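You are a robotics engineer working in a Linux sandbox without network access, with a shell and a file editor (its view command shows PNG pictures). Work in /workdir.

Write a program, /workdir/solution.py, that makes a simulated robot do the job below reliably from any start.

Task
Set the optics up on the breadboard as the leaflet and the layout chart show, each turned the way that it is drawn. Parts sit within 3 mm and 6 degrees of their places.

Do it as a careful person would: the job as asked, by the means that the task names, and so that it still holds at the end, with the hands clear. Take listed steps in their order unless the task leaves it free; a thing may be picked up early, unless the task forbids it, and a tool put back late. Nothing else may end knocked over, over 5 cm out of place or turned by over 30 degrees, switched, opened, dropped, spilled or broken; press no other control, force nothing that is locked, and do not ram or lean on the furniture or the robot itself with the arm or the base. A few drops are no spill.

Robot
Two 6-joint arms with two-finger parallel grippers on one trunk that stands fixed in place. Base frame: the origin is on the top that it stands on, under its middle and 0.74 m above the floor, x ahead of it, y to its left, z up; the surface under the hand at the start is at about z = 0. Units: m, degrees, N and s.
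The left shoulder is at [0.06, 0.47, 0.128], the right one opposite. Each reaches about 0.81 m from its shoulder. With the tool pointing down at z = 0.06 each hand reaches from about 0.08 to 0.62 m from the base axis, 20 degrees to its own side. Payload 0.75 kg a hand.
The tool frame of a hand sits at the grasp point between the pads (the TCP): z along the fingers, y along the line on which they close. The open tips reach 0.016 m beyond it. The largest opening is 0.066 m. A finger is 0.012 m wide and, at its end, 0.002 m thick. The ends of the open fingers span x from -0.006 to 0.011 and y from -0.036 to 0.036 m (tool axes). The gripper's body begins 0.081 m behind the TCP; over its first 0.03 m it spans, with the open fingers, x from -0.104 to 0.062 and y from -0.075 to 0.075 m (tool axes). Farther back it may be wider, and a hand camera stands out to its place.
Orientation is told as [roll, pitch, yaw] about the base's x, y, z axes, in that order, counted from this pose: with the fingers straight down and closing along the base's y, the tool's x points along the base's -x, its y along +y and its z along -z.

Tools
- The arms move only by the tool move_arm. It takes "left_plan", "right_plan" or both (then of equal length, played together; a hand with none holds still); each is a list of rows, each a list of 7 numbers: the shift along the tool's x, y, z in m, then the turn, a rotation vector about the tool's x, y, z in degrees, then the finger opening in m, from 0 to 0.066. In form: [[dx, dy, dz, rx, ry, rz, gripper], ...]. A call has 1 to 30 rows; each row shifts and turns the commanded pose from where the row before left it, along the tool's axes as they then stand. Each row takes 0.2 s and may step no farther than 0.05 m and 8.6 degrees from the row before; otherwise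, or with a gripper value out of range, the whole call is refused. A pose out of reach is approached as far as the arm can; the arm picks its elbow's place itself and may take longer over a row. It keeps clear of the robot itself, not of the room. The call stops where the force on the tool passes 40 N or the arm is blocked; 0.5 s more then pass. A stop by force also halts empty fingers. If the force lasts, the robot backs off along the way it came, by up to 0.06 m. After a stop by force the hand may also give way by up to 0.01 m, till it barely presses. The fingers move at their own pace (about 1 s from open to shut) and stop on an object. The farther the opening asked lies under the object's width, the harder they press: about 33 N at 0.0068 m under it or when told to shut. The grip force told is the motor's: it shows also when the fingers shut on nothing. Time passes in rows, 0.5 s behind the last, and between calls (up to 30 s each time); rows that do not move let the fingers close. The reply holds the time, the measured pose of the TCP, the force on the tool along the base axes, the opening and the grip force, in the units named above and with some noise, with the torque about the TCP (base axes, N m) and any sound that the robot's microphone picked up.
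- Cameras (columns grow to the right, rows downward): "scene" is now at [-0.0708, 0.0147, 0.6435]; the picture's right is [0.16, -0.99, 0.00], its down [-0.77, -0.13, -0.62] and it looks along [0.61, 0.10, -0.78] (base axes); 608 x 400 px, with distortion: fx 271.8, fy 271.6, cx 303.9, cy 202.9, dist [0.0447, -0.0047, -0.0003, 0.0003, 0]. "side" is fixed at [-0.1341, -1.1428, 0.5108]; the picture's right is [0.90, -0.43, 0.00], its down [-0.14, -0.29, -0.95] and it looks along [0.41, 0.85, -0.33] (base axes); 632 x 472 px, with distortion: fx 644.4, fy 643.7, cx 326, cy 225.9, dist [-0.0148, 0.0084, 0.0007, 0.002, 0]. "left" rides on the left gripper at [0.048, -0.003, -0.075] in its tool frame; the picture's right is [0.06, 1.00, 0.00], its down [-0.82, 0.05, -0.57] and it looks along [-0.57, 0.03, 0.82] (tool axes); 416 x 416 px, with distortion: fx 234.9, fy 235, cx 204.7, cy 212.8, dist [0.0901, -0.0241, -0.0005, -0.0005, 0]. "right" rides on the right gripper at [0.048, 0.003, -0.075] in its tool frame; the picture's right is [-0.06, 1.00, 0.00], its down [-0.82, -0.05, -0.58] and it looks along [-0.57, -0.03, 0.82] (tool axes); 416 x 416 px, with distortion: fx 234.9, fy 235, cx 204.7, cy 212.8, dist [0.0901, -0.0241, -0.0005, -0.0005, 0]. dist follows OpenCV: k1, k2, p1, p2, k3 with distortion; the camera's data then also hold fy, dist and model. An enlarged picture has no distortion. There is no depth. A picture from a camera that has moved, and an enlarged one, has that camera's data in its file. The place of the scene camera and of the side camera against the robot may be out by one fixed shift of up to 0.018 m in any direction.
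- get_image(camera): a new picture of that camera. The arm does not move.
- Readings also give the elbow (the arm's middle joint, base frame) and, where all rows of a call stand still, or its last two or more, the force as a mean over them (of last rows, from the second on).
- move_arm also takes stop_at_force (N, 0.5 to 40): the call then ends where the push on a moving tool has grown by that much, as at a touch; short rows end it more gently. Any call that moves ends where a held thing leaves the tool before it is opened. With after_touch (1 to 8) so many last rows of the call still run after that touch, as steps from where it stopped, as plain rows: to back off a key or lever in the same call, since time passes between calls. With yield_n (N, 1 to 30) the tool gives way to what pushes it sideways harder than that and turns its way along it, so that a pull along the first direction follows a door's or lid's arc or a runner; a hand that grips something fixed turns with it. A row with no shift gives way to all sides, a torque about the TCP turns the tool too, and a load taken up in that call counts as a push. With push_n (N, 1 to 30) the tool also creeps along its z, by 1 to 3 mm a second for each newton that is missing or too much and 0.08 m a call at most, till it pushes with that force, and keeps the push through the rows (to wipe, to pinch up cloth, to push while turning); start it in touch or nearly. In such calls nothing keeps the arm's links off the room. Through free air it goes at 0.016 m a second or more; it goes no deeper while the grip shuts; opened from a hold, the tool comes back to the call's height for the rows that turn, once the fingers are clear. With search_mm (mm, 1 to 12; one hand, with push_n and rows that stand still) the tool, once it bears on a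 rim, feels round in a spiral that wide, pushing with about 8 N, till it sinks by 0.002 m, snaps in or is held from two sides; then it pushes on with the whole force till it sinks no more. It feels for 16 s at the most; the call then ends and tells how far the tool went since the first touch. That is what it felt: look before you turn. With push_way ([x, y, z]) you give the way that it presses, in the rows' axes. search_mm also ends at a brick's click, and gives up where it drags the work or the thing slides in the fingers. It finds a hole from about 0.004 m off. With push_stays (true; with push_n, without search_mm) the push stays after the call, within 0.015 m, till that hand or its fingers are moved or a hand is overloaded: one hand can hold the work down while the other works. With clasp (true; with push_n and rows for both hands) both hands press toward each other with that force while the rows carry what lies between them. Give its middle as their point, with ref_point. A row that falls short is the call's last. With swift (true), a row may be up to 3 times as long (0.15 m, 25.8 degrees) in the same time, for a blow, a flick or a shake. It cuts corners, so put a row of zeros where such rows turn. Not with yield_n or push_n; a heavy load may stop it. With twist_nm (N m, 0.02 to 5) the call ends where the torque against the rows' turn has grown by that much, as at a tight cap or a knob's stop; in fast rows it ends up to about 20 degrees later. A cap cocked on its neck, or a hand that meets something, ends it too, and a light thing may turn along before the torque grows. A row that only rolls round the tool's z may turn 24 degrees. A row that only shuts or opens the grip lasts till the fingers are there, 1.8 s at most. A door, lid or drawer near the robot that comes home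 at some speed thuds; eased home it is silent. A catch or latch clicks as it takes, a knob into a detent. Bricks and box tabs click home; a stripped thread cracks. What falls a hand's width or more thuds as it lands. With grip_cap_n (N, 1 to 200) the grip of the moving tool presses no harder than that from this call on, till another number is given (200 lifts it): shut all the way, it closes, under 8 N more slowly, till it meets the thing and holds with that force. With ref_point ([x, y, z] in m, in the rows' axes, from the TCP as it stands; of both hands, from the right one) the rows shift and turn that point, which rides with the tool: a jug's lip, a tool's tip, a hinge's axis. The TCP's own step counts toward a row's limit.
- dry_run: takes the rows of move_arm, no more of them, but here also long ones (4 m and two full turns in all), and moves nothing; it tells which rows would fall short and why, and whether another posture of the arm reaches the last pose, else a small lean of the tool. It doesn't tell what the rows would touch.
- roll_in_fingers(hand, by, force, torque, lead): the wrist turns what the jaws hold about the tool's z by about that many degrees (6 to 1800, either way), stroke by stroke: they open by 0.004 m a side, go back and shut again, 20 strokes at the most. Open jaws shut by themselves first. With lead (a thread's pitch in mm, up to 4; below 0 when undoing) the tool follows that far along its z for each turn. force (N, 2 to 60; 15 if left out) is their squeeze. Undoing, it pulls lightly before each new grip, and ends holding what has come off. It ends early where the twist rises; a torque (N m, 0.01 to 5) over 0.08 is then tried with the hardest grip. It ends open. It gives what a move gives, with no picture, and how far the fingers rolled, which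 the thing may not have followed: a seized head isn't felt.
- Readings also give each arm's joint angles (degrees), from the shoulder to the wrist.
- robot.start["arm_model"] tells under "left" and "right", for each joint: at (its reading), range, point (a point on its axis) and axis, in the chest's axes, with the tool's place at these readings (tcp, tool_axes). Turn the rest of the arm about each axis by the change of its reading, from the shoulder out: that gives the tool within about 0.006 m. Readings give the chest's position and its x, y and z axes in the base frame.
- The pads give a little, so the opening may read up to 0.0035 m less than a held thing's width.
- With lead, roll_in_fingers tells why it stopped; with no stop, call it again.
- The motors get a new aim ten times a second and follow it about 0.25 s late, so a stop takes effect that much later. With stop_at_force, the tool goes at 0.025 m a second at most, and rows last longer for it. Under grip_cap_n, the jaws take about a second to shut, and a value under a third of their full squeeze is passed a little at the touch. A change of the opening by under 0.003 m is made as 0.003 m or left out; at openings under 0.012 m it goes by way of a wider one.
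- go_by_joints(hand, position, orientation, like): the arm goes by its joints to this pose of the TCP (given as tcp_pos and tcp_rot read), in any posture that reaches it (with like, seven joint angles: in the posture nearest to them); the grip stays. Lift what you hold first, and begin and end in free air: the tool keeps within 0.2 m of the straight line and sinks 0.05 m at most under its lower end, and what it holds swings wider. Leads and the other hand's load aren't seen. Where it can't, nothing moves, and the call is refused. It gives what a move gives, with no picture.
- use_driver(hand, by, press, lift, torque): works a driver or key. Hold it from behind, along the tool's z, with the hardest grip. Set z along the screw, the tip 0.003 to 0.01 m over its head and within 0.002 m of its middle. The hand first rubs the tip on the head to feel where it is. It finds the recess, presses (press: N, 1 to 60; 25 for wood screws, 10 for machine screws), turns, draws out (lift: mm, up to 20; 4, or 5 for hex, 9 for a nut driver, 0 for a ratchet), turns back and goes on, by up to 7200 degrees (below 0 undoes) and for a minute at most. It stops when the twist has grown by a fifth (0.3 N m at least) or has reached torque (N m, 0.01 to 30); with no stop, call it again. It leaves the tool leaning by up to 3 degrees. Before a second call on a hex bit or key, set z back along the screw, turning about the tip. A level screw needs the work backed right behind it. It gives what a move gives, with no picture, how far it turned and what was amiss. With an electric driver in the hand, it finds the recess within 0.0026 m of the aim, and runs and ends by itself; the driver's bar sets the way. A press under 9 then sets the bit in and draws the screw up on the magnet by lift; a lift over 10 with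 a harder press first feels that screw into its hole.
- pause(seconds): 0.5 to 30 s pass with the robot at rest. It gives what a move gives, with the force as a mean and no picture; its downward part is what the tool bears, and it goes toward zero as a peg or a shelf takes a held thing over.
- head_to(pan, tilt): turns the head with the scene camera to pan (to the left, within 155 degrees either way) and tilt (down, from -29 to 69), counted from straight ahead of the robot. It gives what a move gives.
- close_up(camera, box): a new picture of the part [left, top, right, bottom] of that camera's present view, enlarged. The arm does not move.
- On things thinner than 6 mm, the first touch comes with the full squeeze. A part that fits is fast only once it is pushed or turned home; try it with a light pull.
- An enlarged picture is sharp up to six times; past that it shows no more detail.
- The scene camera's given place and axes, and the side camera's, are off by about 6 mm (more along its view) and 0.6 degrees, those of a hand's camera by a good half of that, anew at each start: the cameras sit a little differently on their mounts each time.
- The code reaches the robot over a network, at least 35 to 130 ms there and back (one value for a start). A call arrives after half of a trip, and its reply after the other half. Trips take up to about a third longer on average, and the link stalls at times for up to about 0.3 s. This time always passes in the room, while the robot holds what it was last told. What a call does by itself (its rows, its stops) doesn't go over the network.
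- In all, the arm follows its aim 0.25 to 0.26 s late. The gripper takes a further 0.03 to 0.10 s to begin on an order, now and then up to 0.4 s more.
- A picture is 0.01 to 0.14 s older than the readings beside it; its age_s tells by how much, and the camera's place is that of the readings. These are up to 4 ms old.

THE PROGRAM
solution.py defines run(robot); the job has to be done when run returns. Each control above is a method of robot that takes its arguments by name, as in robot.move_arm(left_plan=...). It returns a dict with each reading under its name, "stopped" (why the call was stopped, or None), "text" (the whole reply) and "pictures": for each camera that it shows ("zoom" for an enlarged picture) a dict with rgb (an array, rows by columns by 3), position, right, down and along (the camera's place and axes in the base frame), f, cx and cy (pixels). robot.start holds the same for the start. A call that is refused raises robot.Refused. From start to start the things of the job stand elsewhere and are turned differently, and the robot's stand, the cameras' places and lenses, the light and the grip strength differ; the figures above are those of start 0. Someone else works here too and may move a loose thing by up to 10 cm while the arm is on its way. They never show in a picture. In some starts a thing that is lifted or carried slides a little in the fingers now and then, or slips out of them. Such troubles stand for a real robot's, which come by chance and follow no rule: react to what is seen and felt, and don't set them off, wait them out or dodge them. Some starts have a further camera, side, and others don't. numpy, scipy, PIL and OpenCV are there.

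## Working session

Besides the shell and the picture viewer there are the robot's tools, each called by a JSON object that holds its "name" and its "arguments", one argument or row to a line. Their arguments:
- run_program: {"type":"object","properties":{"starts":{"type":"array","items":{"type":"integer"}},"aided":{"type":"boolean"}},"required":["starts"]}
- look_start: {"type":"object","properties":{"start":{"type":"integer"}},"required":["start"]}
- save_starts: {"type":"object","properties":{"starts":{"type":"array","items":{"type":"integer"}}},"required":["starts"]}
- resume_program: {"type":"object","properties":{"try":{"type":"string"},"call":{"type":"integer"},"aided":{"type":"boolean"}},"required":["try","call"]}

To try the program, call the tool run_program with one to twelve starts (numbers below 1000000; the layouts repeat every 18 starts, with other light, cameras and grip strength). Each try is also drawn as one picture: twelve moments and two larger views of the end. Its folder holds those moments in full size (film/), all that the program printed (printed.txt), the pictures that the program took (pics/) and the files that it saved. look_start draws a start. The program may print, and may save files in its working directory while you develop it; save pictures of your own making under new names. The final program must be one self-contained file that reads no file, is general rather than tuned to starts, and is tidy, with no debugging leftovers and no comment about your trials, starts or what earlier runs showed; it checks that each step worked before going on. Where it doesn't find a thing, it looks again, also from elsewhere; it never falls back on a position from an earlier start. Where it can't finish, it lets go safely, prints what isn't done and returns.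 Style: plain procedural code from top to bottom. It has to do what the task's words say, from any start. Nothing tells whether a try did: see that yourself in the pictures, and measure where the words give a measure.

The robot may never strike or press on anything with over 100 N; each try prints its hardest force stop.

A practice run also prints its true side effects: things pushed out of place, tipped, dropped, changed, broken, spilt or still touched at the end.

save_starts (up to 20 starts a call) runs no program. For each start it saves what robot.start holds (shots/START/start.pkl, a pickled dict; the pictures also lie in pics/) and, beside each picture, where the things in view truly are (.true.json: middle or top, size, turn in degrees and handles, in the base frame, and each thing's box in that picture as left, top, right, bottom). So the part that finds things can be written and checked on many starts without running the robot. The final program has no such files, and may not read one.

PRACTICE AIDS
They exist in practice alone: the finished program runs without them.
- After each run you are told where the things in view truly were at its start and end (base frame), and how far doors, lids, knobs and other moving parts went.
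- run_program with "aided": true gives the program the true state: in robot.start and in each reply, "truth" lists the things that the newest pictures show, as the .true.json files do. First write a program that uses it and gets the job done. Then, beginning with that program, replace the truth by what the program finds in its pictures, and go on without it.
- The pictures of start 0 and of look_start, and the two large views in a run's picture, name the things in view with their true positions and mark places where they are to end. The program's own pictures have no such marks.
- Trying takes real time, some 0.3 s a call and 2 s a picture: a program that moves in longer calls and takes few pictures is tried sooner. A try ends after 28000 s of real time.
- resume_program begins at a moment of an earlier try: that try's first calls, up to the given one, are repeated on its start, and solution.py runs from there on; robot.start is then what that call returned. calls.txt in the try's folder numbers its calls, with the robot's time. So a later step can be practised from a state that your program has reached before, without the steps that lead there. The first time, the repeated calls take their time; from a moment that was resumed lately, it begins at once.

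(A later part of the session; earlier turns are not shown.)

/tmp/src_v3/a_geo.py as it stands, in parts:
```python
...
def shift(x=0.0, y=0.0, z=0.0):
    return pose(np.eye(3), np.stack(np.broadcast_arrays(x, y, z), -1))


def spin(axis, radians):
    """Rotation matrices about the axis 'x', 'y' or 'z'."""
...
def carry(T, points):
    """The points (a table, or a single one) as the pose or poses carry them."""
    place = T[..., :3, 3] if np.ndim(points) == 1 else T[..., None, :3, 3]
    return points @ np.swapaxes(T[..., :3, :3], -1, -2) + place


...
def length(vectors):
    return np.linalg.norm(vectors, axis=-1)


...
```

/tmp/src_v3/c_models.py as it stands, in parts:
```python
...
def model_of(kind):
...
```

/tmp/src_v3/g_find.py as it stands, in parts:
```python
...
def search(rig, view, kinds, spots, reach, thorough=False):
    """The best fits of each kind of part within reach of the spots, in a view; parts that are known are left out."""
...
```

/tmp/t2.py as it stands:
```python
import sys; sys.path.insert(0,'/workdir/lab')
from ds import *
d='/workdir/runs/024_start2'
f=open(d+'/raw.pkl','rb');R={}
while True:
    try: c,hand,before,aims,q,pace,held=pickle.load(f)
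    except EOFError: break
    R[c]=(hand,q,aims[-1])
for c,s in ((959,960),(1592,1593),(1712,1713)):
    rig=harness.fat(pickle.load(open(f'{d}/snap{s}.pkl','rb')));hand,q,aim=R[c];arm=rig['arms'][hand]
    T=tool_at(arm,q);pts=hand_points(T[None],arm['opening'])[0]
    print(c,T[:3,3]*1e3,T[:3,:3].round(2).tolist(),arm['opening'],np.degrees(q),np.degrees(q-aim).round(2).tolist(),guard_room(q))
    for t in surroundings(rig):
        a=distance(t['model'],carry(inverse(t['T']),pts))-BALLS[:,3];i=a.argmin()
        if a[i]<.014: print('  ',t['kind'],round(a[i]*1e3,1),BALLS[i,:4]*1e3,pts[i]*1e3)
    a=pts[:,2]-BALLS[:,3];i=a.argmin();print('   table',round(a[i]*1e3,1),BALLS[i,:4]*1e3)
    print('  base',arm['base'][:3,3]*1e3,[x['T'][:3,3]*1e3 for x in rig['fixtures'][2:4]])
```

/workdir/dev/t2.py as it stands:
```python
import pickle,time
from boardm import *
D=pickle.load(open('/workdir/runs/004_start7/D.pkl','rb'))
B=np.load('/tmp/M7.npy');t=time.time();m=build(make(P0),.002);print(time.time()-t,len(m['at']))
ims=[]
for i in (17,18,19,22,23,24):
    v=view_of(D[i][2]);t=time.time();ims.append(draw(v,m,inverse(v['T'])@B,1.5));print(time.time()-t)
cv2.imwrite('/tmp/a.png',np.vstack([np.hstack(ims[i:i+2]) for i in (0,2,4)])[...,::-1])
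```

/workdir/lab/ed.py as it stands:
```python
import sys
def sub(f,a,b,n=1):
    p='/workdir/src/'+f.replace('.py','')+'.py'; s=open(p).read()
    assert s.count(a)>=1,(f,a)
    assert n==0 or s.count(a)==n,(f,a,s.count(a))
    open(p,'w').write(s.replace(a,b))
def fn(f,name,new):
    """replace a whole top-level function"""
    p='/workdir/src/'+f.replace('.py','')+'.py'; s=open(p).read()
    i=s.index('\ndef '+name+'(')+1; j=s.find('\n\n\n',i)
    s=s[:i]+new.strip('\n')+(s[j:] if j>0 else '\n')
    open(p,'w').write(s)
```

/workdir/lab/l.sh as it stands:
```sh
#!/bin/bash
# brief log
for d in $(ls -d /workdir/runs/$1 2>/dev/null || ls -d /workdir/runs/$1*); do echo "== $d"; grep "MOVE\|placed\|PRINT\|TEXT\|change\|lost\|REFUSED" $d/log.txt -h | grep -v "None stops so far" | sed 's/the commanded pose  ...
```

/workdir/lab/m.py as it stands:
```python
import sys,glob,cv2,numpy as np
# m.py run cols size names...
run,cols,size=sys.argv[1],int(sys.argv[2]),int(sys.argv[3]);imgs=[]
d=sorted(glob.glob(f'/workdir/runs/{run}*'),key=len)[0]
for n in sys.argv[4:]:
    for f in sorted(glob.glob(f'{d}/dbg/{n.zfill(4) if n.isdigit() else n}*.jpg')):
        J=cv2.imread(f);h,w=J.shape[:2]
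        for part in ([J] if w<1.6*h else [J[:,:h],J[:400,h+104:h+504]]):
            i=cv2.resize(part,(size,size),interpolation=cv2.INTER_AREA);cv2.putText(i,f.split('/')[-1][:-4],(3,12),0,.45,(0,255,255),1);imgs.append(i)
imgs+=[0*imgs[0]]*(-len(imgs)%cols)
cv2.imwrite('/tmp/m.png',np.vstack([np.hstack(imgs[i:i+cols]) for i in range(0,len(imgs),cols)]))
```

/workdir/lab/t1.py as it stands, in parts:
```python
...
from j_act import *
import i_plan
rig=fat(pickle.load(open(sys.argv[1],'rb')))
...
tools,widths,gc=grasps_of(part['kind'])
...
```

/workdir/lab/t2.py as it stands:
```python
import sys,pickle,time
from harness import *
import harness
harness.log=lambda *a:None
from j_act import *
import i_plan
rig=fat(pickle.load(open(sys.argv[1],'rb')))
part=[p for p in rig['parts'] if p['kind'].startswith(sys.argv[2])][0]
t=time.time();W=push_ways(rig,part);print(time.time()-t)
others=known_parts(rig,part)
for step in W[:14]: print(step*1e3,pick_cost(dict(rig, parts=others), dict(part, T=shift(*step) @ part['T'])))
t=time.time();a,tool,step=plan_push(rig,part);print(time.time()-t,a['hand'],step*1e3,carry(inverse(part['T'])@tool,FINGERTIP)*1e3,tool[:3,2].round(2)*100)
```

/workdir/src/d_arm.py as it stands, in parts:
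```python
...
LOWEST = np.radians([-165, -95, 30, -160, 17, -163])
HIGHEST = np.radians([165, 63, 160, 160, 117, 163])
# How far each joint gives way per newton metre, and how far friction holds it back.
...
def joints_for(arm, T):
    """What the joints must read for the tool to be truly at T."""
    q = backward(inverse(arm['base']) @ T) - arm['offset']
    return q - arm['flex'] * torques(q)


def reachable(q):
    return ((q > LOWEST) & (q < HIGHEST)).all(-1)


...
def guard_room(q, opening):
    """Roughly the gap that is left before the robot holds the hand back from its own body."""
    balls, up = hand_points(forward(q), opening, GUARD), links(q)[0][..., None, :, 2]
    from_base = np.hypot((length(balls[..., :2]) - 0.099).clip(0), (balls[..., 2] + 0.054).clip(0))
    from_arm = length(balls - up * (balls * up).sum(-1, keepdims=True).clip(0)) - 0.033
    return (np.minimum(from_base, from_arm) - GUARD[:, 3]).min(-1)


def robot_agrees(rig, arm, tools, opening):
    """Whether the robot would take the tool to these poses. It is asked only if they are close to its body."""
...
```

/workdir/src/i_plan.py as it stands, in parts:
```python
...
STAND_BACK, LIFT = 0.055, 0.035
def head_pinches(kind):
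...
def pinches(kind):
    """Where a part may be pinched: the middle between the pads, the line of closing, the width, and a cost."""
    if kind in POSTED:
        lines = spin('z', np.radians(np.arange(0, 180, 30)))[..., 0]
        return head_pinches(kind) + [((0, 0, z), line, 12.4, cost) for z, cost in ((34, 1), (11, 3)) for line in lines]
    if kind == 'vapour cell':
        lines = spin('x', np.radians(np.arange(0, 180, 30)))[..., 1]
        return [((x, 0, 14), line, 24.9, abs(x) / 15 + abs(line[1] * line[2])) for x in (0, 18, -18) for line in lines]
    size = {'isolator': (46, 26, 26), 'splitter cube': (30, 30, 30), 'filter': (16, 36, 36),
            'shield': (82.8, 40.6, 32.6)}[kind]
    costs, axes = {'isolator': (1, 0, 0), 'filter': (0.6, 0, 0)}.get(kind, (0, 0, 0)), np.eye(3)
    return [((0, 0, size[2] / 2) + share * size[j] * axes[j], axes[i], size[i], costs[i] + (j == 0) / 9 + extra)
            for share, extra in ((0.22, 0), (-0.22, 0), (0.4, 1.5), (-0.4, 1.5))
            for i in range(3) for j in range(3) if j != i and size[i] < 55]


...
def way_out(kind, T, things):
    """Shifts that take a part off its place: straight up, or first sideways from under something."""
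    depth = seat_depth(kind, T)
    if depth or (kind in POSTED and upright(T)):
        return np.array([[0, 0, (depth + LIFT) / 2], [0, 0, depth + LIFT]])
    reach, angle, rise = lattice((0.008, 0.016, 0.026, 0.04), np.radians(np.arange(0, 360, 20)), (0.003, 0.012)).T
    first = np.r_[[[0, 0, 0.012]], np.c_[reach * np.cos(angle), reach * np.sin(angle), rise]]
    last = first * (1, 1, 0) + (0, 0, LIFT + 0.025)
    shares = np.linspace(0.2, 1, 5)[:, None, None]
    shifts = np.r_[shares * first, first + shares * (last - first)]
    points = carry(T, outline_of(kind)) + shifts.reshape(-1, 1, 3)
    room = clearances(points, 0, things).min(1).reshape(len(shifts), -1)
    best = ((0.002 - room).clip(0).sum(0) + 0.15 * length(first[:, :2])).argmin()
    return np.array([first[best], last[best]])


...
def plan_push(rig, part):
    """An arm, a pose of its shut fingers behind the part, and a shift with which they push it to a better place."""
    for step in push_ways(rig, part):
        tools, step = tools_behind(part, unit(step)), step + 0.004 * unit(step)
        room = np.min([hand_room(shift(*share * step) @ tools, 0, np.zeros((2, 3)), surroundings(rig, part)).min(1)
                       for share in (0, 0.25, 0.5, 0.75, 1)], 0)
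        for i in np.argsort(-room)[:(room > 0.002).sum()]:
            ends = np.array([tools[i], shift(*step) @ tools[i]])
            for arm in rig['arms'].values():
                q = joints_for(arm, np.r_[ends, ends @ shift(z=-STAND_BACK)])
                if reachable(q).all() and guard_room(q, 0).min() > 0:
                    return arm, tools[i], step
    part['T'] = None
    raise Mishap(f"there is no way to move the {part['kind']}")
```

```bash
cd /workdir; cat > /tmp/e.py <<'EOF'
from ed import *
sub('i_plan',"""    best = ((0.002 - room).clip(0).sum(0) + 0.15 * length(first[:, :2])).argmin()
""","""    bases = [thing['T'][:2, 3] for thing in things if thing['kind'] == 'arm base']
    from_base = cdist((carry(T, model_of(kind)['centre']) + last)[:, :2], bases).min(1).clip(None, 0.19)
    best = ((0.002 - room).clip(0).sum(0) + 0.15 * length(first[:, :2]) - 0.14 * from_base).argmin()
""")
sub('i_plan',"""        lines = spin('z', np.radians(np.arange(0, 180, 30)))[..., 0]
        return head_pinches(kind) + [((0, 0, z), line, 12.4, cost) for z, cost in ((34, 1), (11, 3)) for line in lines]
""","""        lines = spin('z', np.radians(np.arange(0, 180, 15)))[..., 0]
        return (head_pinches(kind) + [((0, 0, 34), line, 12.4, 1) for line in lines[::2]]
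                + [((0, 0, 11), line, 12.4, 3) for line in lines])
""")
sub('i_plan',"""                q = joints_for(arm, np.r_[ends, ends @ shift(z=-STAND_BACK)])
                if reachable(q).all() and guard_room(q, 0).min() > 0:
                    return arm, tools[i], step
""","""                stations = np.r_[ends[:1] @ shift(z=-STAND_BACK), ends, ends[1:] @ shift(z=-STAND_BACK)]
                q = joints_for(arm, stations)
                if reachable(q).all() and guard_room(q, 0).min() > -0.006 and robot_agrees(rig, arm, stations, 0):
                    return arm, tools[i], step
""")
sub('d_arm',"[165, 63, 160, 160, 117, 163]","[165, 63, 166, 160, 117, 163]")
EOF
cd lab; PYTHONPATH=. python /tmp/e.py; export OMP_NUM_THREADS=1 OPENBLAS_NUM_THREADS=1
sed -i 's/^import i_plan/import i_plan\ni_plan.robot_agrees=lambda rig,arm,tools,o: guard_room(joints_for(arm,tools),o).min()>-0.006/' t2.py
for n in 205 229 294; do python t1.py ../runs/026_start2/snap$n.pkl half -0.006 | tail -n +5; python t2.py ../runs/026_start2/snap$n.pkl half 2>&1| tail -1; done
```

```text
finite [274   0]
finite [7 0]
left 1370 5.5 w12 [-0.   2.9 11.8] [-0. 97. 26.] tilt 27.0 guard -3.0 None
left 1366 6.5 w12 [-0.  3. 11.] [ -0. 100.  -0.] tilt 12.0 guard -9.0 None
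left 1368 6.9 w12 [-0.  3. 11.] [ -0. 100.  -0.] tilt 12.0 guard -8.0 None
left 1372 7.1 w12 [-0.   2.9 11.8] [-0. 97. 26.] tilt 27.0 guard -8.0 None
left 670 11.9 w37 [ 3.   2.1 59.9] [  0.  71. -71.] tilt 33.0 guard -7.0 mirror
left 282 11.9 w37 [ 0.   2.1 59.9] [  0.  71. -71.] tilt 33.0 guard -8.0 mirror
left 1057 12.5 w37 [-3.   2.1 59.9] [  0.  71. -71.] tilt 33.0 guard -9.0 mirror
   agree? left -11.6
   agree? left 338.4
   agree? left -11.5
   agree? left 340.7
   agree? left -12.0
   agree? left 336.2
   agree? left -6.5
   agree? left 172.0
   agree? left 99.3
   agree? left 338.4
   agree? left -13.2
   agree? left 161.7
   agree? left 99.3
   agree? left 338.4
   agree? left -12.0
   agree? left 157.7
   agree? left 99.3
   agree? left 338.4
   agree? left -12.4
   agree? left 167.8
   agree? left 99.3
   agree? left 338.4
inf None None
9.250460624694824 left [39.  0.  0.] [-19.6   0.7  31.4] [-33.  10. -94.]
finite [455   0]
finite [25  0]
left 1628 4.4 w12 [-2.6  1.5 11. ] [-87.  50.  -0.] tilt 16.0 guard 4.0 None
left 1630 4.6 w12 [-2.6  1.5 11. ] [-87.  50.  -0.] tilt 16.0 guard 3.0 None
left 1567 4.6 w12 [-2.   2.  11.8] [-68.  68.  26.] tilt 26.0 guard 0.0 None
left 1624 6.4 w12 [-2.5  1.4 10.2] [-84.  48. -26.] tilt 12.0 guard -5.0 None
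left 1563 7.3 w12 [-2.1  2.1 11. ] [-71.  71.  -0.] tilt 11.0 guard -9.0 None
left 692 9.9 w37 [ 0.1  0.5 61.5] [-97.  18. -18.] tilt 30.0 guard -2.0 mirror
left 1571 10.1 w12 [-1.8  1.8 12.5] [-61.  61.  50.] tilt 41.0 guard 8.0 lens
left 304 10.2 w37 [-2.9  0.5 61.5] [-97.  18. -18.] tilt 30.0 guard -4.0 mirror
left 693 10.7 w37 [-3.8  1.3 60.7] [-97.  18. -18.] tilt 30.0 guard -4.0 mirror
left 1079 11.4 w37 [-5.9  0.5 61.5] [-97.  18. -18.] tilt 30.0 guard -6.0 mirror
left 686 11.4 w37 [ 0.4  1.1 60.9] [-87.  35. -35.] tilt 21.0 guard -11.0 mirror
left 764 12.6 w37 [ 0.1  0.5 62.5] [-97.  18.  18.] tilt 37.0 guard -11.0 photodiode
left 690 14.7 w37 [ 0.1  0.5 61.5] [-97.  18. -18.] tilt 30.0 guard -0.0 mirror
left 302 15.1 w37 [-2.9  0.5 61.5] [-97.  18. -18.] tilt 30.0 guard -2.0 mirror
left 696 15.2 w37 [ 0.  0. 62.] [-100.    0.   -0.] tilt 43.0 guard -1.0 photodiode
left 691 15.3 w37 [-3.8  1.3 60.7] [-97.  18. -18.] tilt 30.0 guard -2.0 mirror
left 308 15.6 w37 [-3.  0. 62.] [-100.    0.   -0.] tilt 43.0 guard -3.0 photodiode
left 697 16.0 w37 [-4.  0. 62.] [-100.    0.   -0.] tilt 43.0 guard -3.0 photodiode
left 1077 16.3 w37 [-5.9  0.5 61.5] [-97.  18. -18.] tilt 30.0 guard -4.0 mirror
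left 526 16.6 w37 [ 0.1  0.3 61.3] [-97.  10. -24.] tilt 35.0 guard -7.0 photodiode
left 530 16.9 w37 [ 0.  0. 62.] [-100.    0.   -0.] tilt 43.0 guard -6.0 photodiode
left 528 17.0 w37 [ 0.1  0.3 61.3] [-97.  10. -24.] tilt 35.0 guard -8.0 photodiode
left 532 17.1 w37 [ 0.  0. 62.] [-100.    0.   -0.] tilt 43.0 guard -7.0 photodiode
left 1083 17.3 w37 [-6.  0. 62.] [-100.    0.   -0.] tilt 43.0 guard -5.0 photodiode
left 313 20.5 w37 [-6.8 -1.3 63.3] [-97. -18.  18.] tilt 56.0 guard -6.0 photodiode
   agree? left 1.0
   agree? left 193.1
   agree? left 184.3
   agree? left 302.7
13.221977233886719 2 None
d_arm.Mishap: there is no way to move the half-wave plate
finite [305   0]
finite [4 0]
left 1888 8.7 w12 [-2.6 -1.5 11. ] [-87. -50.  -0.] tilt 28.0 guard -12.0 None
left 1890 9.9 w12 [-2.6 -1.5 11. ] [-87. -50.  -0.] tilt 28.0 guard -12.0 None
left 1952 10.1 w12 [-2.1 -2.1 11. ] [-71. -71.  -0.] tilt 42.0 guard -8.0 None
left 1954 15.3 w12 [-2.1 -2.1 11. ] [-71. -71.  -0.] tilt 42.0 guard -8.0 photodiode
   agree? left -14.5
   agree? left 190.3
   agree? left 178.4
   agree? left 302.7
   agree? left -14.6
   agree? left 185.5
   agree? left 202.8
   agree? left 302.7
   agree? left -10.7
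   agree? left 205.3
   agree? left 46.8
   agree? left 294.5
   agree? left -10.9
   agree? left 217.8
   agree? left 104.3
   agree? left 288.6
inf None None
19.819702625274658 left [10.2 58.1  0. ] [-4.8  0.9 -7.8] [-38.  44. -81.]
```

```bash
cd /workdir; lab/l.sh 026_start6; lab/l.sh 026_start12; lab/l.sh 026_start1; python - <<'EOF'
import re,glob,collections,numpy as np
D=collections.defaultdict(list)
for f in glob.glob('/workdir/runs/026_*/log.txt'):
    for l in open(f):
        m=re.search(r'askew (.*) \[(.*)\] (\S+) (\S+)',l)
        if m: D[m[1]].append([*map(float,m[2].split()),float(m[3]),float(m[4])])
np.set_printoptions(precision=2,suppress=True,linewidth=200)
for k,v in D.items():
    v=np.array(v);print(k,len(v),'max',np.abs(v[:,:6]).max(0),'share',v[:,6].min(),np.median(v[:,6]),'gain',v[:,7].max())
EOF
```

```text
== /workdir/runs/026_start6
[138 226s] iris right 3.2/1 w37 37>37 to [100. -40. 20.] => [ 0.4 -0.2 0.5 -0.1 -0.1 -2.1]
[185 253s] half-wave plate left 2.1/1 w37 15>15 to [100. 30. 20.] => [ 0. -0.9 -0.4 -0.2 -0. 1.7]
[227 283s] mirror left 6.7/2 w40 20>20 to [-198.7 32.6 5.3] up0.32 => [ 3.5 4. -3.3 2.5 -0.9 0.6]
[261 315s] isolator right 4.0/2 w26 1>0 to [-220. -60. 0.] => [ 1.1 -1.7 -1.5 0. -0.1 0.2]
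[294 340s] isolator left 2.0/1 w26 0>0 to [100. 100. 69.6] => [ 0.5 0.2 -0.1 0.2 -0. 0.6]
[336 364s] fibre collimator right 4.3/2 w34 15>15 to [-112. -100. 20.] => [ 0.5 0.1 0.7 0.1 -0. 0.1]
[381 387s] fibre collimator left 2.1/1 w34 0>0 to [100. 170. 20.] => [-0.2 0.3 -0. -0.1 -0. -0. ]
[427 411s] lens left 2.5/1 w37 22>22 to [ 0. -100. 20.] => [ 0.1 0.3 0.1 -0.1 0. -0.5]
[469 440s] photodiode left 2.8/1 w30 30>30 to [ 52. -100. 20.] => [-0.1 -0.3 -0.1 -0. 0.1 0.3]
[513 504s] mirror left 4.4/1 w38 31>45 to [ 100. -170. 20.] => [-0.5 0.2 0.2 0. 0. 0.1]
[559 561s] mirror right 9.3/2 w40 7>7 to [-249.4 -144.1 17.9] up0.00 => [ 0.2 1.8 -2.9 2. -1.3 -0.4]
[595 595s] change mirror 0.275
[601 605s] PRINT Setback: the mirror is not where it was.
[636 670s] mirror left 4.0/1 w16 45>45 to [ -55. -170. 20.] => [ 0.1 -0.2 -0.1 0.2 0.2 -0. ]
[682 705s] quarter-wave plate left 4.0/1 w37 26>26 to [-55. 75. 20.] => [-0.6 -0.2 -0.5 -0.1 -0.1 -0.2]
[728 736s] filter right 4.2/2 w36 15>15 to [-220. -30. 0.] => [-0.8 0.5 -1.9 -0.1 0.1 0.1]
[762 756s] filter left 2.0/1 w36 0>0 to [-55. 125. 64.8] => [-2.1 -0.9 3.6 0.1 0.1 -0.4]
[823 789s] filter left 2.0/1 w36 0>0 to [-55. 125. 64.8] => [-1. -0.7 -0.2 -0.2 0.7 -0.4]
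[862 808s] mirror left 6.0/2 w16 47>45 to [-55. 175. 20.] => [-19.8 -20.9 5. -67.1 -49.6 -52.5]
[906 838s] mirror left 3.5/1 w38 52>30 to [-55. 175. 20.]
[916 848s] TEXT move_arm stopped in row 2 (left hand): the force on the tool passed its limit at 59 N (the readings are from after the stop); 
[916 848s] PRINT Setback: the left arm stopped in row 2 (left hand): the force on the tool passed its limit at 59 N (the readings are from after the s
[924 852s] mirror left 3.6/1 w38 44>45 to [-55. 175. 20.]
[927 858s] PRINT Setback: the mirror is not where it was.
[962 929s] mirror left 6.5/2 w38 24>27 to [-198.7 32.6 5.3] up0.32 => [0.4 1.3 0.6 0.7 0.3 0.5]
[996 956s] mirror left 2.8/1 w38 43>30 to [-55. 175. 20.] => [ 0.2 -0.4 0.8 -0.1 0.1 -0. ]
[1039 983s] vapour cell right 2.8/1 w25 30>30 to [-55. -8. 68.7] => [-0.3 0.5 0.2 -0.2 -0.5 -0.3]
[1080 1006s] beam dump right 2.1/1 w31 1>0 to [-112. -100. 20.] => [ 0.1 -0.2 1.8 -0. 0.3 0.2]
[1128 1029s] splitter cube left 2.1/1 w30 15>15 to [ -55. -100. 67.7] => [-0.2 0. -0.2 0.3 0.1 -0.4]
[1166 1051s] shield left 2.0/1 w41 1>0 to [-55. -8. 67.8] => [ 0.4 1. 0.3 0.4 -0.7 -0.4]
[1206 1072s] PRINT All parts are set up as the chart shows.
== /workdir/runs/026_start12
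[157 229s] iris right 5.8/1 w12 15>15 to [100. -40. 20.] => [ 0. -1.6 -0.8 0.1 0.2 1.2]
[201 257s] half-wave plate left 2.5/1 w37 30>30 to [100. 30. 20.] => [ 0. -0.2 -0.3 -0.2 0.2 -2.3]
[242 279s] isolator right 4.3/2 w26 0>0 to [-220. -50. 0.]
[249 282s] PRINT Setback: the isolator is not where it was.
[282 304s] isolator right 4.2/2 w26 0>0 to [-220. -50. 0.] => [-0.3 0.5 -0.3 0. -0. -0. ]
[315 322s] isolator left 2.2/1 w26 15>15 to [100. 100. 69.6] => [-0.1 0.1 -0.3 0.1 -0.2 -0.5]
[358 344s] fibre collimator right 4.4/2 w34 0>0 to [-112. -100. 20.] => [ 0.2 -0.2 0.6 -0. -0. 0.2]
[400 365s] fibre collimator left 2.4/1 w34 30>30 to [100. 170. 20.] => [ 0.2 0.3 -0.1 0. -0.3 -0.7]
[465 400s] lens right 5.0/1 w37 37>37 to [ 0. -100. 20.] => [ 0.4 0.3 0.5 -0.1 -0.3 -0.9]
[508 451s] photodiode left 9.5/3 w30 30>30 to [-199.8 96.8 12.8] up0.00 => [ 0.2 -2.2 3.1 0.4 -0.3 0. ]
[541 483s] photodiode left 5.0/2 w30 45>45 to [-112. -100. 20.] => [ 0.1 0.3 0.1 -0. -0. -0. ]
[605 524s] photodiode right 2.1/1 w30 0>0 to [ 52. -100. 20.] => [-0.5 0.1 0.1 0.2 0.1 0.1]
[649 564s] mirror right 6.2/2 w38 54>45 to [-112. -100. 20.] => [-0.1 -0.2 0.8 0. 0.1 -0.1]
[691 601s] mirror right 2.1/1 w38 0>0 to [ 100. -170. 20.] => [-0.3 0.1 0.4 0. 0.1 0.2]
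[759 644s] mirror left 8.0/2 w38 39>60 to [ -55. -170. 20.] => [-0.5 -0.3 0.3 -0.2 0.5 0.4]
[806 682s] mirror right 2.1/1 w38 1>0 to [ -55. -170. 20.] => [-0.2 -0.6 0.3 0. 0.2 0.2]
[847 709s] quarter-wave plate left 3.0/1 w37 37>37 to [-55. 75. 20.] => [-1.2 0.4 0.5 0.3 -0. -0.4]
[889 737s] filter right 3.0/1 w36 30>30 to [-55. 125. 64.8] => [ 0.8 1. -0.5 0.2 -0.4 0. ]
[935 764s] mirror left 6.9/2 w38 12>6 to [-203.8 98.9 14.5] up-0.15 => [ 0.1 -2.7 0.4 -0. 0.5 -1.2]
[976 789s] mirror left 3.8/1 w38 54>45 to [-55. 175. 20.] => [-0.3 0.6 0.2 0.1 0.2 -0.1]
[1021 814s] vapour cell right 2.3/1 w25 15>15 to [-55. -8. 68.7] => [ 0.5 -0.3 0. -0.2 -0.1 0.2]
[1064 837s] beam dump right 2.5/1 w31 30>30 to [-112. -100. 20.] => [ 0.7 -0.2 -0.1 0.2 -0.2 -1.5]
[1105 858s] splitter cube left 2.7/1 w30 27>30 to [ -55. -100. 67.7] => [-0.5 0.4 -0. 0.3 -0. 0.1]
[1187 903s] shield left 2.1/1 w41 15>15 to [-55. -8. 67.8]
[1190 905s] PRINT Setback: the shield is not where it was.
[1323 1047s] PRINT Setback: no shield is in sight.
[1481 1200s] shield left 2.1/1 w41 14>15 to [-55. -8. 67.8] => [-0.8 -0.9 0.8 -0.3 0.2 -0.1]
[1522 1221s] PRINT All parts are set up as the chart shows.
== /workdir/runs/026_start1
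[154 235s] iris right 7.4/2 w37 5>5 to [-201.3 -47.7 12.8] up-0.09 => [ 1.8 0.3 1.4 0.3 -1.4 1.6]
[187 269s] iris right 3.9/1 w37 51>45 to [100. -40. 20.] => [ 0.2 0. -0.1 0. 0. 0.6]
[231 294s] half-wave plate left 4.4/1 w37 47>47 to [100. 30. 20.] => [-0.1 -0.3 -0.3 -0. 0. 0.9]
[273 313s] change lens 0.058
[273 315s] isolator right 4.5/2 w26 1>0 to [-210. 40. 0.] => [ 1.8 -0.4 0.1 -0. 0.1 0.2]
[305 335s] isolator left 2.5/1 w26 30>30 to [100. 100. 69.6] => [-0. 0.4 -0. 0.4 0.4 -0.1]
[343 355s] fibre collimator right 4.3/2 w34 15>15 to [-55. 75. 20.] => [ 0.1 0.1 0.9 -0. 0.3 -0.1]
[384 376s] fibre collimator left 2.1/1 w34 15>15 to [100. 170. 20.] => [ 0. 0.7 -0.4 0.1 -0.2 -0.3]
[430 399s] lens right 3.8/1 w37 26>26 to [ 0. -100. 20.] => [-0.2 -0.4 0.4 0. 0.2 0.7]
[472 425s] photodiode left 4.3/2 w30 1>0 to [-55. 75. 20.] => [ 1.1 0.4 -0.1 0.1 -0.1 -0.4]
[511 453s] photodiode right 2.1/1 w30 15>15 to [ 52. -100. 20.] => [-0.1 -0. 0.4 0. 0.1 0.2]
[553 493s] mirror right 6.2/2 w38 54>45 to [ 100. -170. 20.] => [-0.5 0.1 0.3 0.1 0.2 0.2]
[596 541s] mirror right 2.1/1 w38 0>0 to [ 100. -170. 20.] => [ 0. 0.3 0.3 0.1 0. -0.1]
[638 580s] mirror left 8.1/2 w38 30>60 to [-55. 75. 20.] => [-0.9 -0. 0.5 0.2 0.5 -0.1]
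[680 613s] mirror right 2.4/1 w38 15>15 to [ -55. -170. 20.] => [ 0.6 -0.3 0.2 -0. 0.1 0.1]
[720 636s] quarter-wave plate right 2.6/1 w37 26>26 to [-55. 75. 20.] => [-1.2 0.2 -0.1 0.3 -0. -0.9]
[765 662s] filter right 4.7/2 w16 15>15 to [-210. 40. 0.] => [-1.7 -2.3 0.2 0. -0. -0.4]
[797 684s] filter left 2.0/1 w36 0>0 to [-55. 125. 64.8] => [-0.6 -0.8 0.9 -0.2 0.7 -1.1]
[845 719s] mirror left 7.6/2 w40 18>9 to [-276.3 219.2 14.5] up-0.15 => [ 0.4 0.8 0.7 1.4 0.2 -1.7]
[878 749s] mirror left 4.1/1 w38 54>45 to [-55. 175. 20.] => [ 0.1 0.7 0.2 0.1 0.1 -0.1]
[924 778s] vapour cell right 2.2/1 w25 0>0 to [-55. -8. 68.7] => [-0.2 -0.2 -0.2 0. -0.1 0.2]
[962 800s] beam dump right 2.0/1 w31 0>0 to [-112. -100. 20.] => [ 0.2 0.1 0.8 0.4 -0.4 -0.1]
[1002 824s] splitter cube right 2.1/1 w30 12>15 to [ -55. -100. 67.7]
[1009 828s] PRINT Setback: the splitter cube is not where it was.
[1042 852s] splitter cube right 2.0/1 w30 4>0 to [ -55. -100. 67.7] => [ 0.4 -0.1 -0.3 0.3 -0.4 0.1]
[1082 875s] shield left 2.4/1 w41 30>30 to [-55. -8. 67.8] => [-0.5 0.3 0.1 0.3 0.2 -0.4]
[1122 898s] PRINT All parts are set up as the chart shows.
iris 92 max [0.2 0.5 0.1 0.  0.1 0.9] share 0.59 0.63 gain 20.0
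half-wave plate 71 max [0.2 0.3 0.1 0.  0.1 2.3] share 0.56 0.68 gain 15.0
isolator 74 max [0.2 0.2 0.1 0.  0.  0.4] share 0.67 0.7 gain 12.0
fibre collimator 67 max [0.3 0.4 0.2 0.  0.1 0.3] share 0.54 0.58 gain 13.0
lens 54 max [0.2 0.2 0.2 0.  0.  0.3] share 0.73 0.76 gain 6.0
photodiode 48 max [0.3 0.1 0.2 0.1 0.  0.3] share 0.66 0.68 gain 24.0
mirror 97 max [0.2 0.3 0.2 0.1 0.1 0.3] share 0.59 0.67 gain 20.0
quarter-wave plate 33 max [0.1 0.3 0.1 0.  0.  0.4] share 0.67 0.68 gain 9.0
filter 27 max [1.4 0.6 0.1 0.  0.1 0.2] share 0.51 0.55 gain 58.0
vapour cell 15 max [0.  0.3 0.2 0.  0.  0.1] share 0.0 0.52 gain 2.0
beam dump 12 max [0.1 0.2 0.2 0.  0.  0.2] share 0.52 0.725 gain 35.0
splitter cube 8 max [0.3 0.3 0.2 0.  0.  0.2] share 0.6 0.65 gain 13.0
shield 3 max [0.4 0.3 0.4 0.  0.  0.1] share 0.83 0.83 gain -1.0
```

```bash
cd /workdir; awk -F'[][ ]' '$2>=755 && $2<=930' runs/026_start6/log.txt | grep -v askew | cut -c1-190; ls runs/026_start6/dbg | awk -F_ '$1>=860 && $1<=930' | grep jpg | tr '\n' ' '
```

```text
[755 751s] look filter share 0.74 score 172
[755 751s] handsaw [-0.8  0.5 -1.9 -0.1  0.1  0.1]
[755 751s] placed [-0.8  0.5 -1.9 -0.1  0.1  0.1]
[755 751s] SNAP
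[762 756s] MOVE filter left cost 2.0/1 w36 tilt 0>0 from [-220.8  -30.5   -1.9] up1.00 to [-55.  125.   64.8] up1.00
[765 759s] look filter share 0.63 score 144
[767 759s] glide [ 0.  -1.8 -0.6  0.2  0.1  0.2]
[769 760s] look filter share 0.56 score 118
[770 761s] glide [-1.5 -0.8 -0.2  0.1  0.1 -0.2]
[772 761s] settled [-0.   0.2  1.7 -0.2  0.4 -0.5]
[773 762s] shut -0.001
[777 764s] grip filter share 0.64 score 95 [-0.3 -0.4 -0.1  0.1  0.   0. ] [ 0.   0.  -0.2  0.2 -0.   0.3] 5
[777 765s] CARRY filter left cost 2.0/1 w35 tilt 0>0 from [-221.8  -28.4   -0.2] up1.00 to [-55.  125.   64.8] up1.00
[780 767s] bench bench share 0.58 score 0 [-0.1 -0.1 -0.5  0.   0.   0. ]
[781 768s] afar 0.65 [-0.3 -0.2  0.2]
[781 768s] grip filter share 0.68 score 154 [-0.4  0.3 -0.1  0.8  0.5  0.7] [0. 0. 0. 0. 0. 0.] 26
[782 769s] glide [ 0.6  0.3 -0.5  0.3 -0.3  0.3]
[784 770s] bench bench share 0.57 score 0 [-0.2 -0.2 -0.2  0.   0.   0. ]
[785 770s] afar 0.66 [-0.2 -0.3  0.1]
[785 770s] grip filter share 0.65 score 137 [ 0. -0.  0. -0.  0. -0.] [ 0.2 -0.2  0.  -0.3 -0.3 -0.3] -9
[785 770s] sink 7.6 2.1 [0.12, -0.5] 0
[786 771s] sink 3.1 0.4 [-0.12, -0.02] 0
[787 771s] sink -1.6 1.2 [0.0, 0.29] 0
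[788 772s] sink -1.7 1.1 [0.04, 0.27] 2
[789 772s] sink -1.8 1.1 [0.03, 0.27] 3
[790 772s] sink -1.8 1.1 [0.04, 0.27] 5
[791 773s] sink -1.7 1.0 [0.03, 0.25] 6
[792 773s] sink -1.6 1.0 [0.03, 0.25] 8
[793 774s] sink -1.6 0.9 [0.01, 0.23] 9
[794 774s] sink -1.5 0.9 [0.01, 0.22] 10
[795 774s] sink -1.4 0.9 [0.01, 0.22] 12
[796 775s] sink -1.4 0.9 [0.01, 0.22] 13
[797 775s] sink -1.3 0.9 [0.02, 0.22] 15
[798 776s] sink -1.2 0.9 [0.02, 0.21] 16
[801 777s] bench bench share 0.59 score 0 [-0.1  0.2 -0.3  0.   0.   0. ]
[802 778s] afar 0.65 [-0.2 -0.3  0.1]
[802 778s] grip filter share 0.65 score 160 [-0.5 -0.1  0.  -0.3  1.1  0.2] [0. 0. 0. 0. 0. 0.] 24
[803 779s] glide [-0.2 -0.7  0.1  0.1  0.1 -0. ]
[805 780s] bench bench share 0.57 score 0 [-0.2  0.1 -0.3  0.   0.   0. ]
[806 780s] afar 0.66 [-0.2 -0.3  0.1]
[806 781s] grip filter share 0.58 score 135 [ 0.1 -0.1 -0.2 -0.2  0.  -0.3] [0. 0. 0. 0. 0. 0.] 17
[806 781s] sink 8.4 1.7 [-0.02, -0.43] 0
[807 781s] sink 3.4 1.2 [-0.18, -0.24] 0
[808 782s] sink 2.5 1.1 [-0.18, -0.22] 0
[809 782s] sink -3.6 1.8 [0.07, 0.45] 0
[815 785s] look filter share 0.58 score 95
[815 785s] handsaw [-1.7 -0.4  2.5  0.1  0.1 -1.2]
[815 785s] bench bench share 0.57 score 0 [-0.6 -0.  -0.4  0.   0.   0. ]
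[818 786s] placed [-2.1 -0.9  3.6  0.1  0.1 -0.4]
[818 786s] SNAP
[823 789s] MOVE filter left cost 2.0/1 w36 tilt 0>0 from [-54.1 122.9  68.4] up1.00 to [-55.  125.   64.8] up1.00
[826 791s] look filter share 0.64 score 118
[828 792s] glide [ 1.6 -0.4 -2.  -0.1 -0.1  0.2]
[830 793s] look filter share 0.48 score 69
[831 793s] glide [ 1.7 -0.  -0.8  0.  -0.2  0.2]
[832 793s] settled [ 1.   0.6  0.3 -0.1 -0.3  0.2]
[833 794s] shut -0.001
[837 795s] grip filter share 0.65 score 129 [ 0.2 -0.4 -0.   0.  -0.1  0.1] [ 0.2 -0.1 -0.3 -0.2 -0.2  0.2] -1
[837 796s] CARRY filter left cost 2.0/1 w35 tilt 0>0 from [-55.1 124.2  64.5] up1.00 to [-55.  125.   64.8] up1.00
[840 797s] bench bench share 0.59 score 0 [-0.3  0.  -0.4  0.   0.   0. ]
[841 798s] afar 0.65 [-0.2 -0.3  0.1]
[841 798s] grip filter share 0.67 score 141 [-0.  -0.1 -0.  -0.   0.   0.2] [0. 0. 0. 0. 0. 0.] 7
[842 799s] glide [ 0.2 -1.6  0.5  0.1 -0.1  0.3]
[844 800s] bench bench share 0.57 score 0 [ 0.1  0.1 -0.4  0.   0.   0. ]
[845 800s] afar 0.66 [-0.2 -0.3  0.1]
[845 801s] grip filter share 0.57 score 112 [-0.  -0.  -0.2 -0.   0.1  0. ] [0. 0. 0. 0. 0. 0.] 7
[845 801s] sink 9.2 1.4 [-0.12, -0.33] 0
[846 801s] sink 3.3 0.6 [-0.15, -0.03] 0
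[847 802s] sink -0.8 0.7 [0.08, 0.16] 0
[848 802s] sink -4.0 1.0 [0.08, 0.23] 4
[854 804s] look filter share 0.58 score 99
[854 804s] handsaw [-0.9 -0.3 -0.  -0.   0.2 -0.2]
[854 804s] bench bench share 0.56 score 0 [-0.4  0.  -0.5  0.   0.   0. ]
[857 806s] placed [-1.  -0.7 -0.2 -0.2  0.7 -0.4]
[857 806s] SNAP
[862 808s] MOVE mirror left cost 6.0/2 w16 tilt 47>45 from [-252.1 -145.3   19.7] up-0.03 to [-55. 175.  20.] up1.00
[865 811s] look mirror share 0.48 score 127
[867 812s] glide [-0.7 -0.8 -0.6  0.1 -0.2 -0.1]
[869 813s] look mirror share 0.50 score 132
[870 814s] glide [-1.2 -1.  -1.8 -0.1 -0.   0.1]
[871 814s] settled [ 1.6 -1.3  1.1  0.1 -0.  -0. ]
[872 814s] shut -0.0008
[876 816s] grip mirror share 0.55 score 152 [ 0.4  0.  -0.5  0.2  0.  -0.4] [0. 0. 0. 0. 0. 0.] 6
[876 817s] CARRY mirror left cost 4.5/2 w16 tilt 46>45 from [-252.  -144.9   18.8] up-0.00 to [-55. 175.  20.] up1.00
[880 821s] bench bench share 0.64 score 0 [ 0.5  0.3 -0.4  0.   0.   0. ]
[881 822s] afar 0.61 [-0.2 -0.2  0.1]
[881 823s] grip mirror share 0.57 score 254 [ 0.1 -0.3 -0.4  0.  -0.1  0.1] [ 0.1 -0.3 -0.2 -0.3 -0.   0. ] 1
[882 824s] glide [-2.3  1.4 -0.8  0.1  0.2 -0.5]
[884 825s] bench bench share 0.62 score 0 [ 0.6 -0.1 -0.5  0.   0.   0. ]
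[885 825s] afar 0.61 [-0.1 -0.2 -0.1]
[885 826s] grip mirror share 0.50 score 232 [ 0.1 -0.1 -0.2 -0.  -0.1  0.1] [ 0.1 -0.2 -0.1 -0.2 -0.   0. ] 4
[885 826s] sink 6.6 7.0 [-1.62, -0.85] 0
[886 827s] sink 8.0 2.3 [-0.28, -0.47] 0
[887 827s] sink 4.0 0.7 [0.16, -0.1] 0
[888 827s] sink 0.6 2.3 [0.2, 0.5] 0
[889 828s] sink 0.1 2.0 [0.24, 0.41] 2
[890 828s] sink 0.3 0.9 [0.07, -0.19] 3
[891 829s] sink -3.7 1.4 [-0.33, -0.15] 7
[892 829s] down [-1.3  0.9 -1.7 -0.1  0.3  0.1]
[898 834s] look mirror share 0.42 score 79
[898 834s] handsaw [-19.6 -20.5   4.8 -66.6 -49.6 -53.1]
[898 834s] bench bench share 0.46 score 0 [ 0.3  0.2 -0.6  0.   0.   0. ]
[901 836s] placed [-19.8 -20.9   5.  -67.1 -49.6 -52.5]
[901 836s] SNAP
[906 838s] MOVE mirror left cost 3.5/1 w38 tilt 52>30 from [-74.8 154.1  25. ] up0.18 to [-55. 175.  20.] up1.00
[909 840s] look mirror share 0.46 score 118
[911 841s] glide [-0.6  0.6 -1.6 -0.4  0.1  0.2]
[914 847s] look mirror share 0.44 score 117
[915 847s] glide [-2.4 -3.5 -7.3  1.1  0.1 -0.5]
[916 848s] TEXT move_arm stopped in row 2 (left hand): the force on the tool passed its limit at 59 N (the readings are from after the stop); the commanded pose is now the measured one stopp
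[916 848s] PRINT Setback: the left arm stopped in row 2 (left hand): the force on the tool passed its limit at 59 N (the readings are from after the stop); the commanded pose is now the meas
[916 848s] SNAP
[924 852s] MOVE mirror left cost 3.6/1 w38 tilt 44>45 from [-72.9 155.6  30.3] up0.10 to [-55. 175.  20.] up1.00
[927 858s] look mirror share 0.34 score 44
[927 858s] PRINT Setback: the mirror is not where it was.
[927 858s] SNAP
0865_look.jpg 0869_look.jpg 0876_grip.jpg 0880_bench.jpg 0881_grip.jpg 0884_bench.jpg 0885_grip.jpg 0898_bench.jpg 0898_look.jpg 0909_look.jpg 0914_look.jpg 0927_look.jpg 
```

```bash
cd /workdir/lab; python m.py 026_start6 3 420 0865_look 0876_grip 0884_bench 0898_look 0909_look 0914_look 0927_look 0815_look 0881_grip
```

```text
(no output)
```

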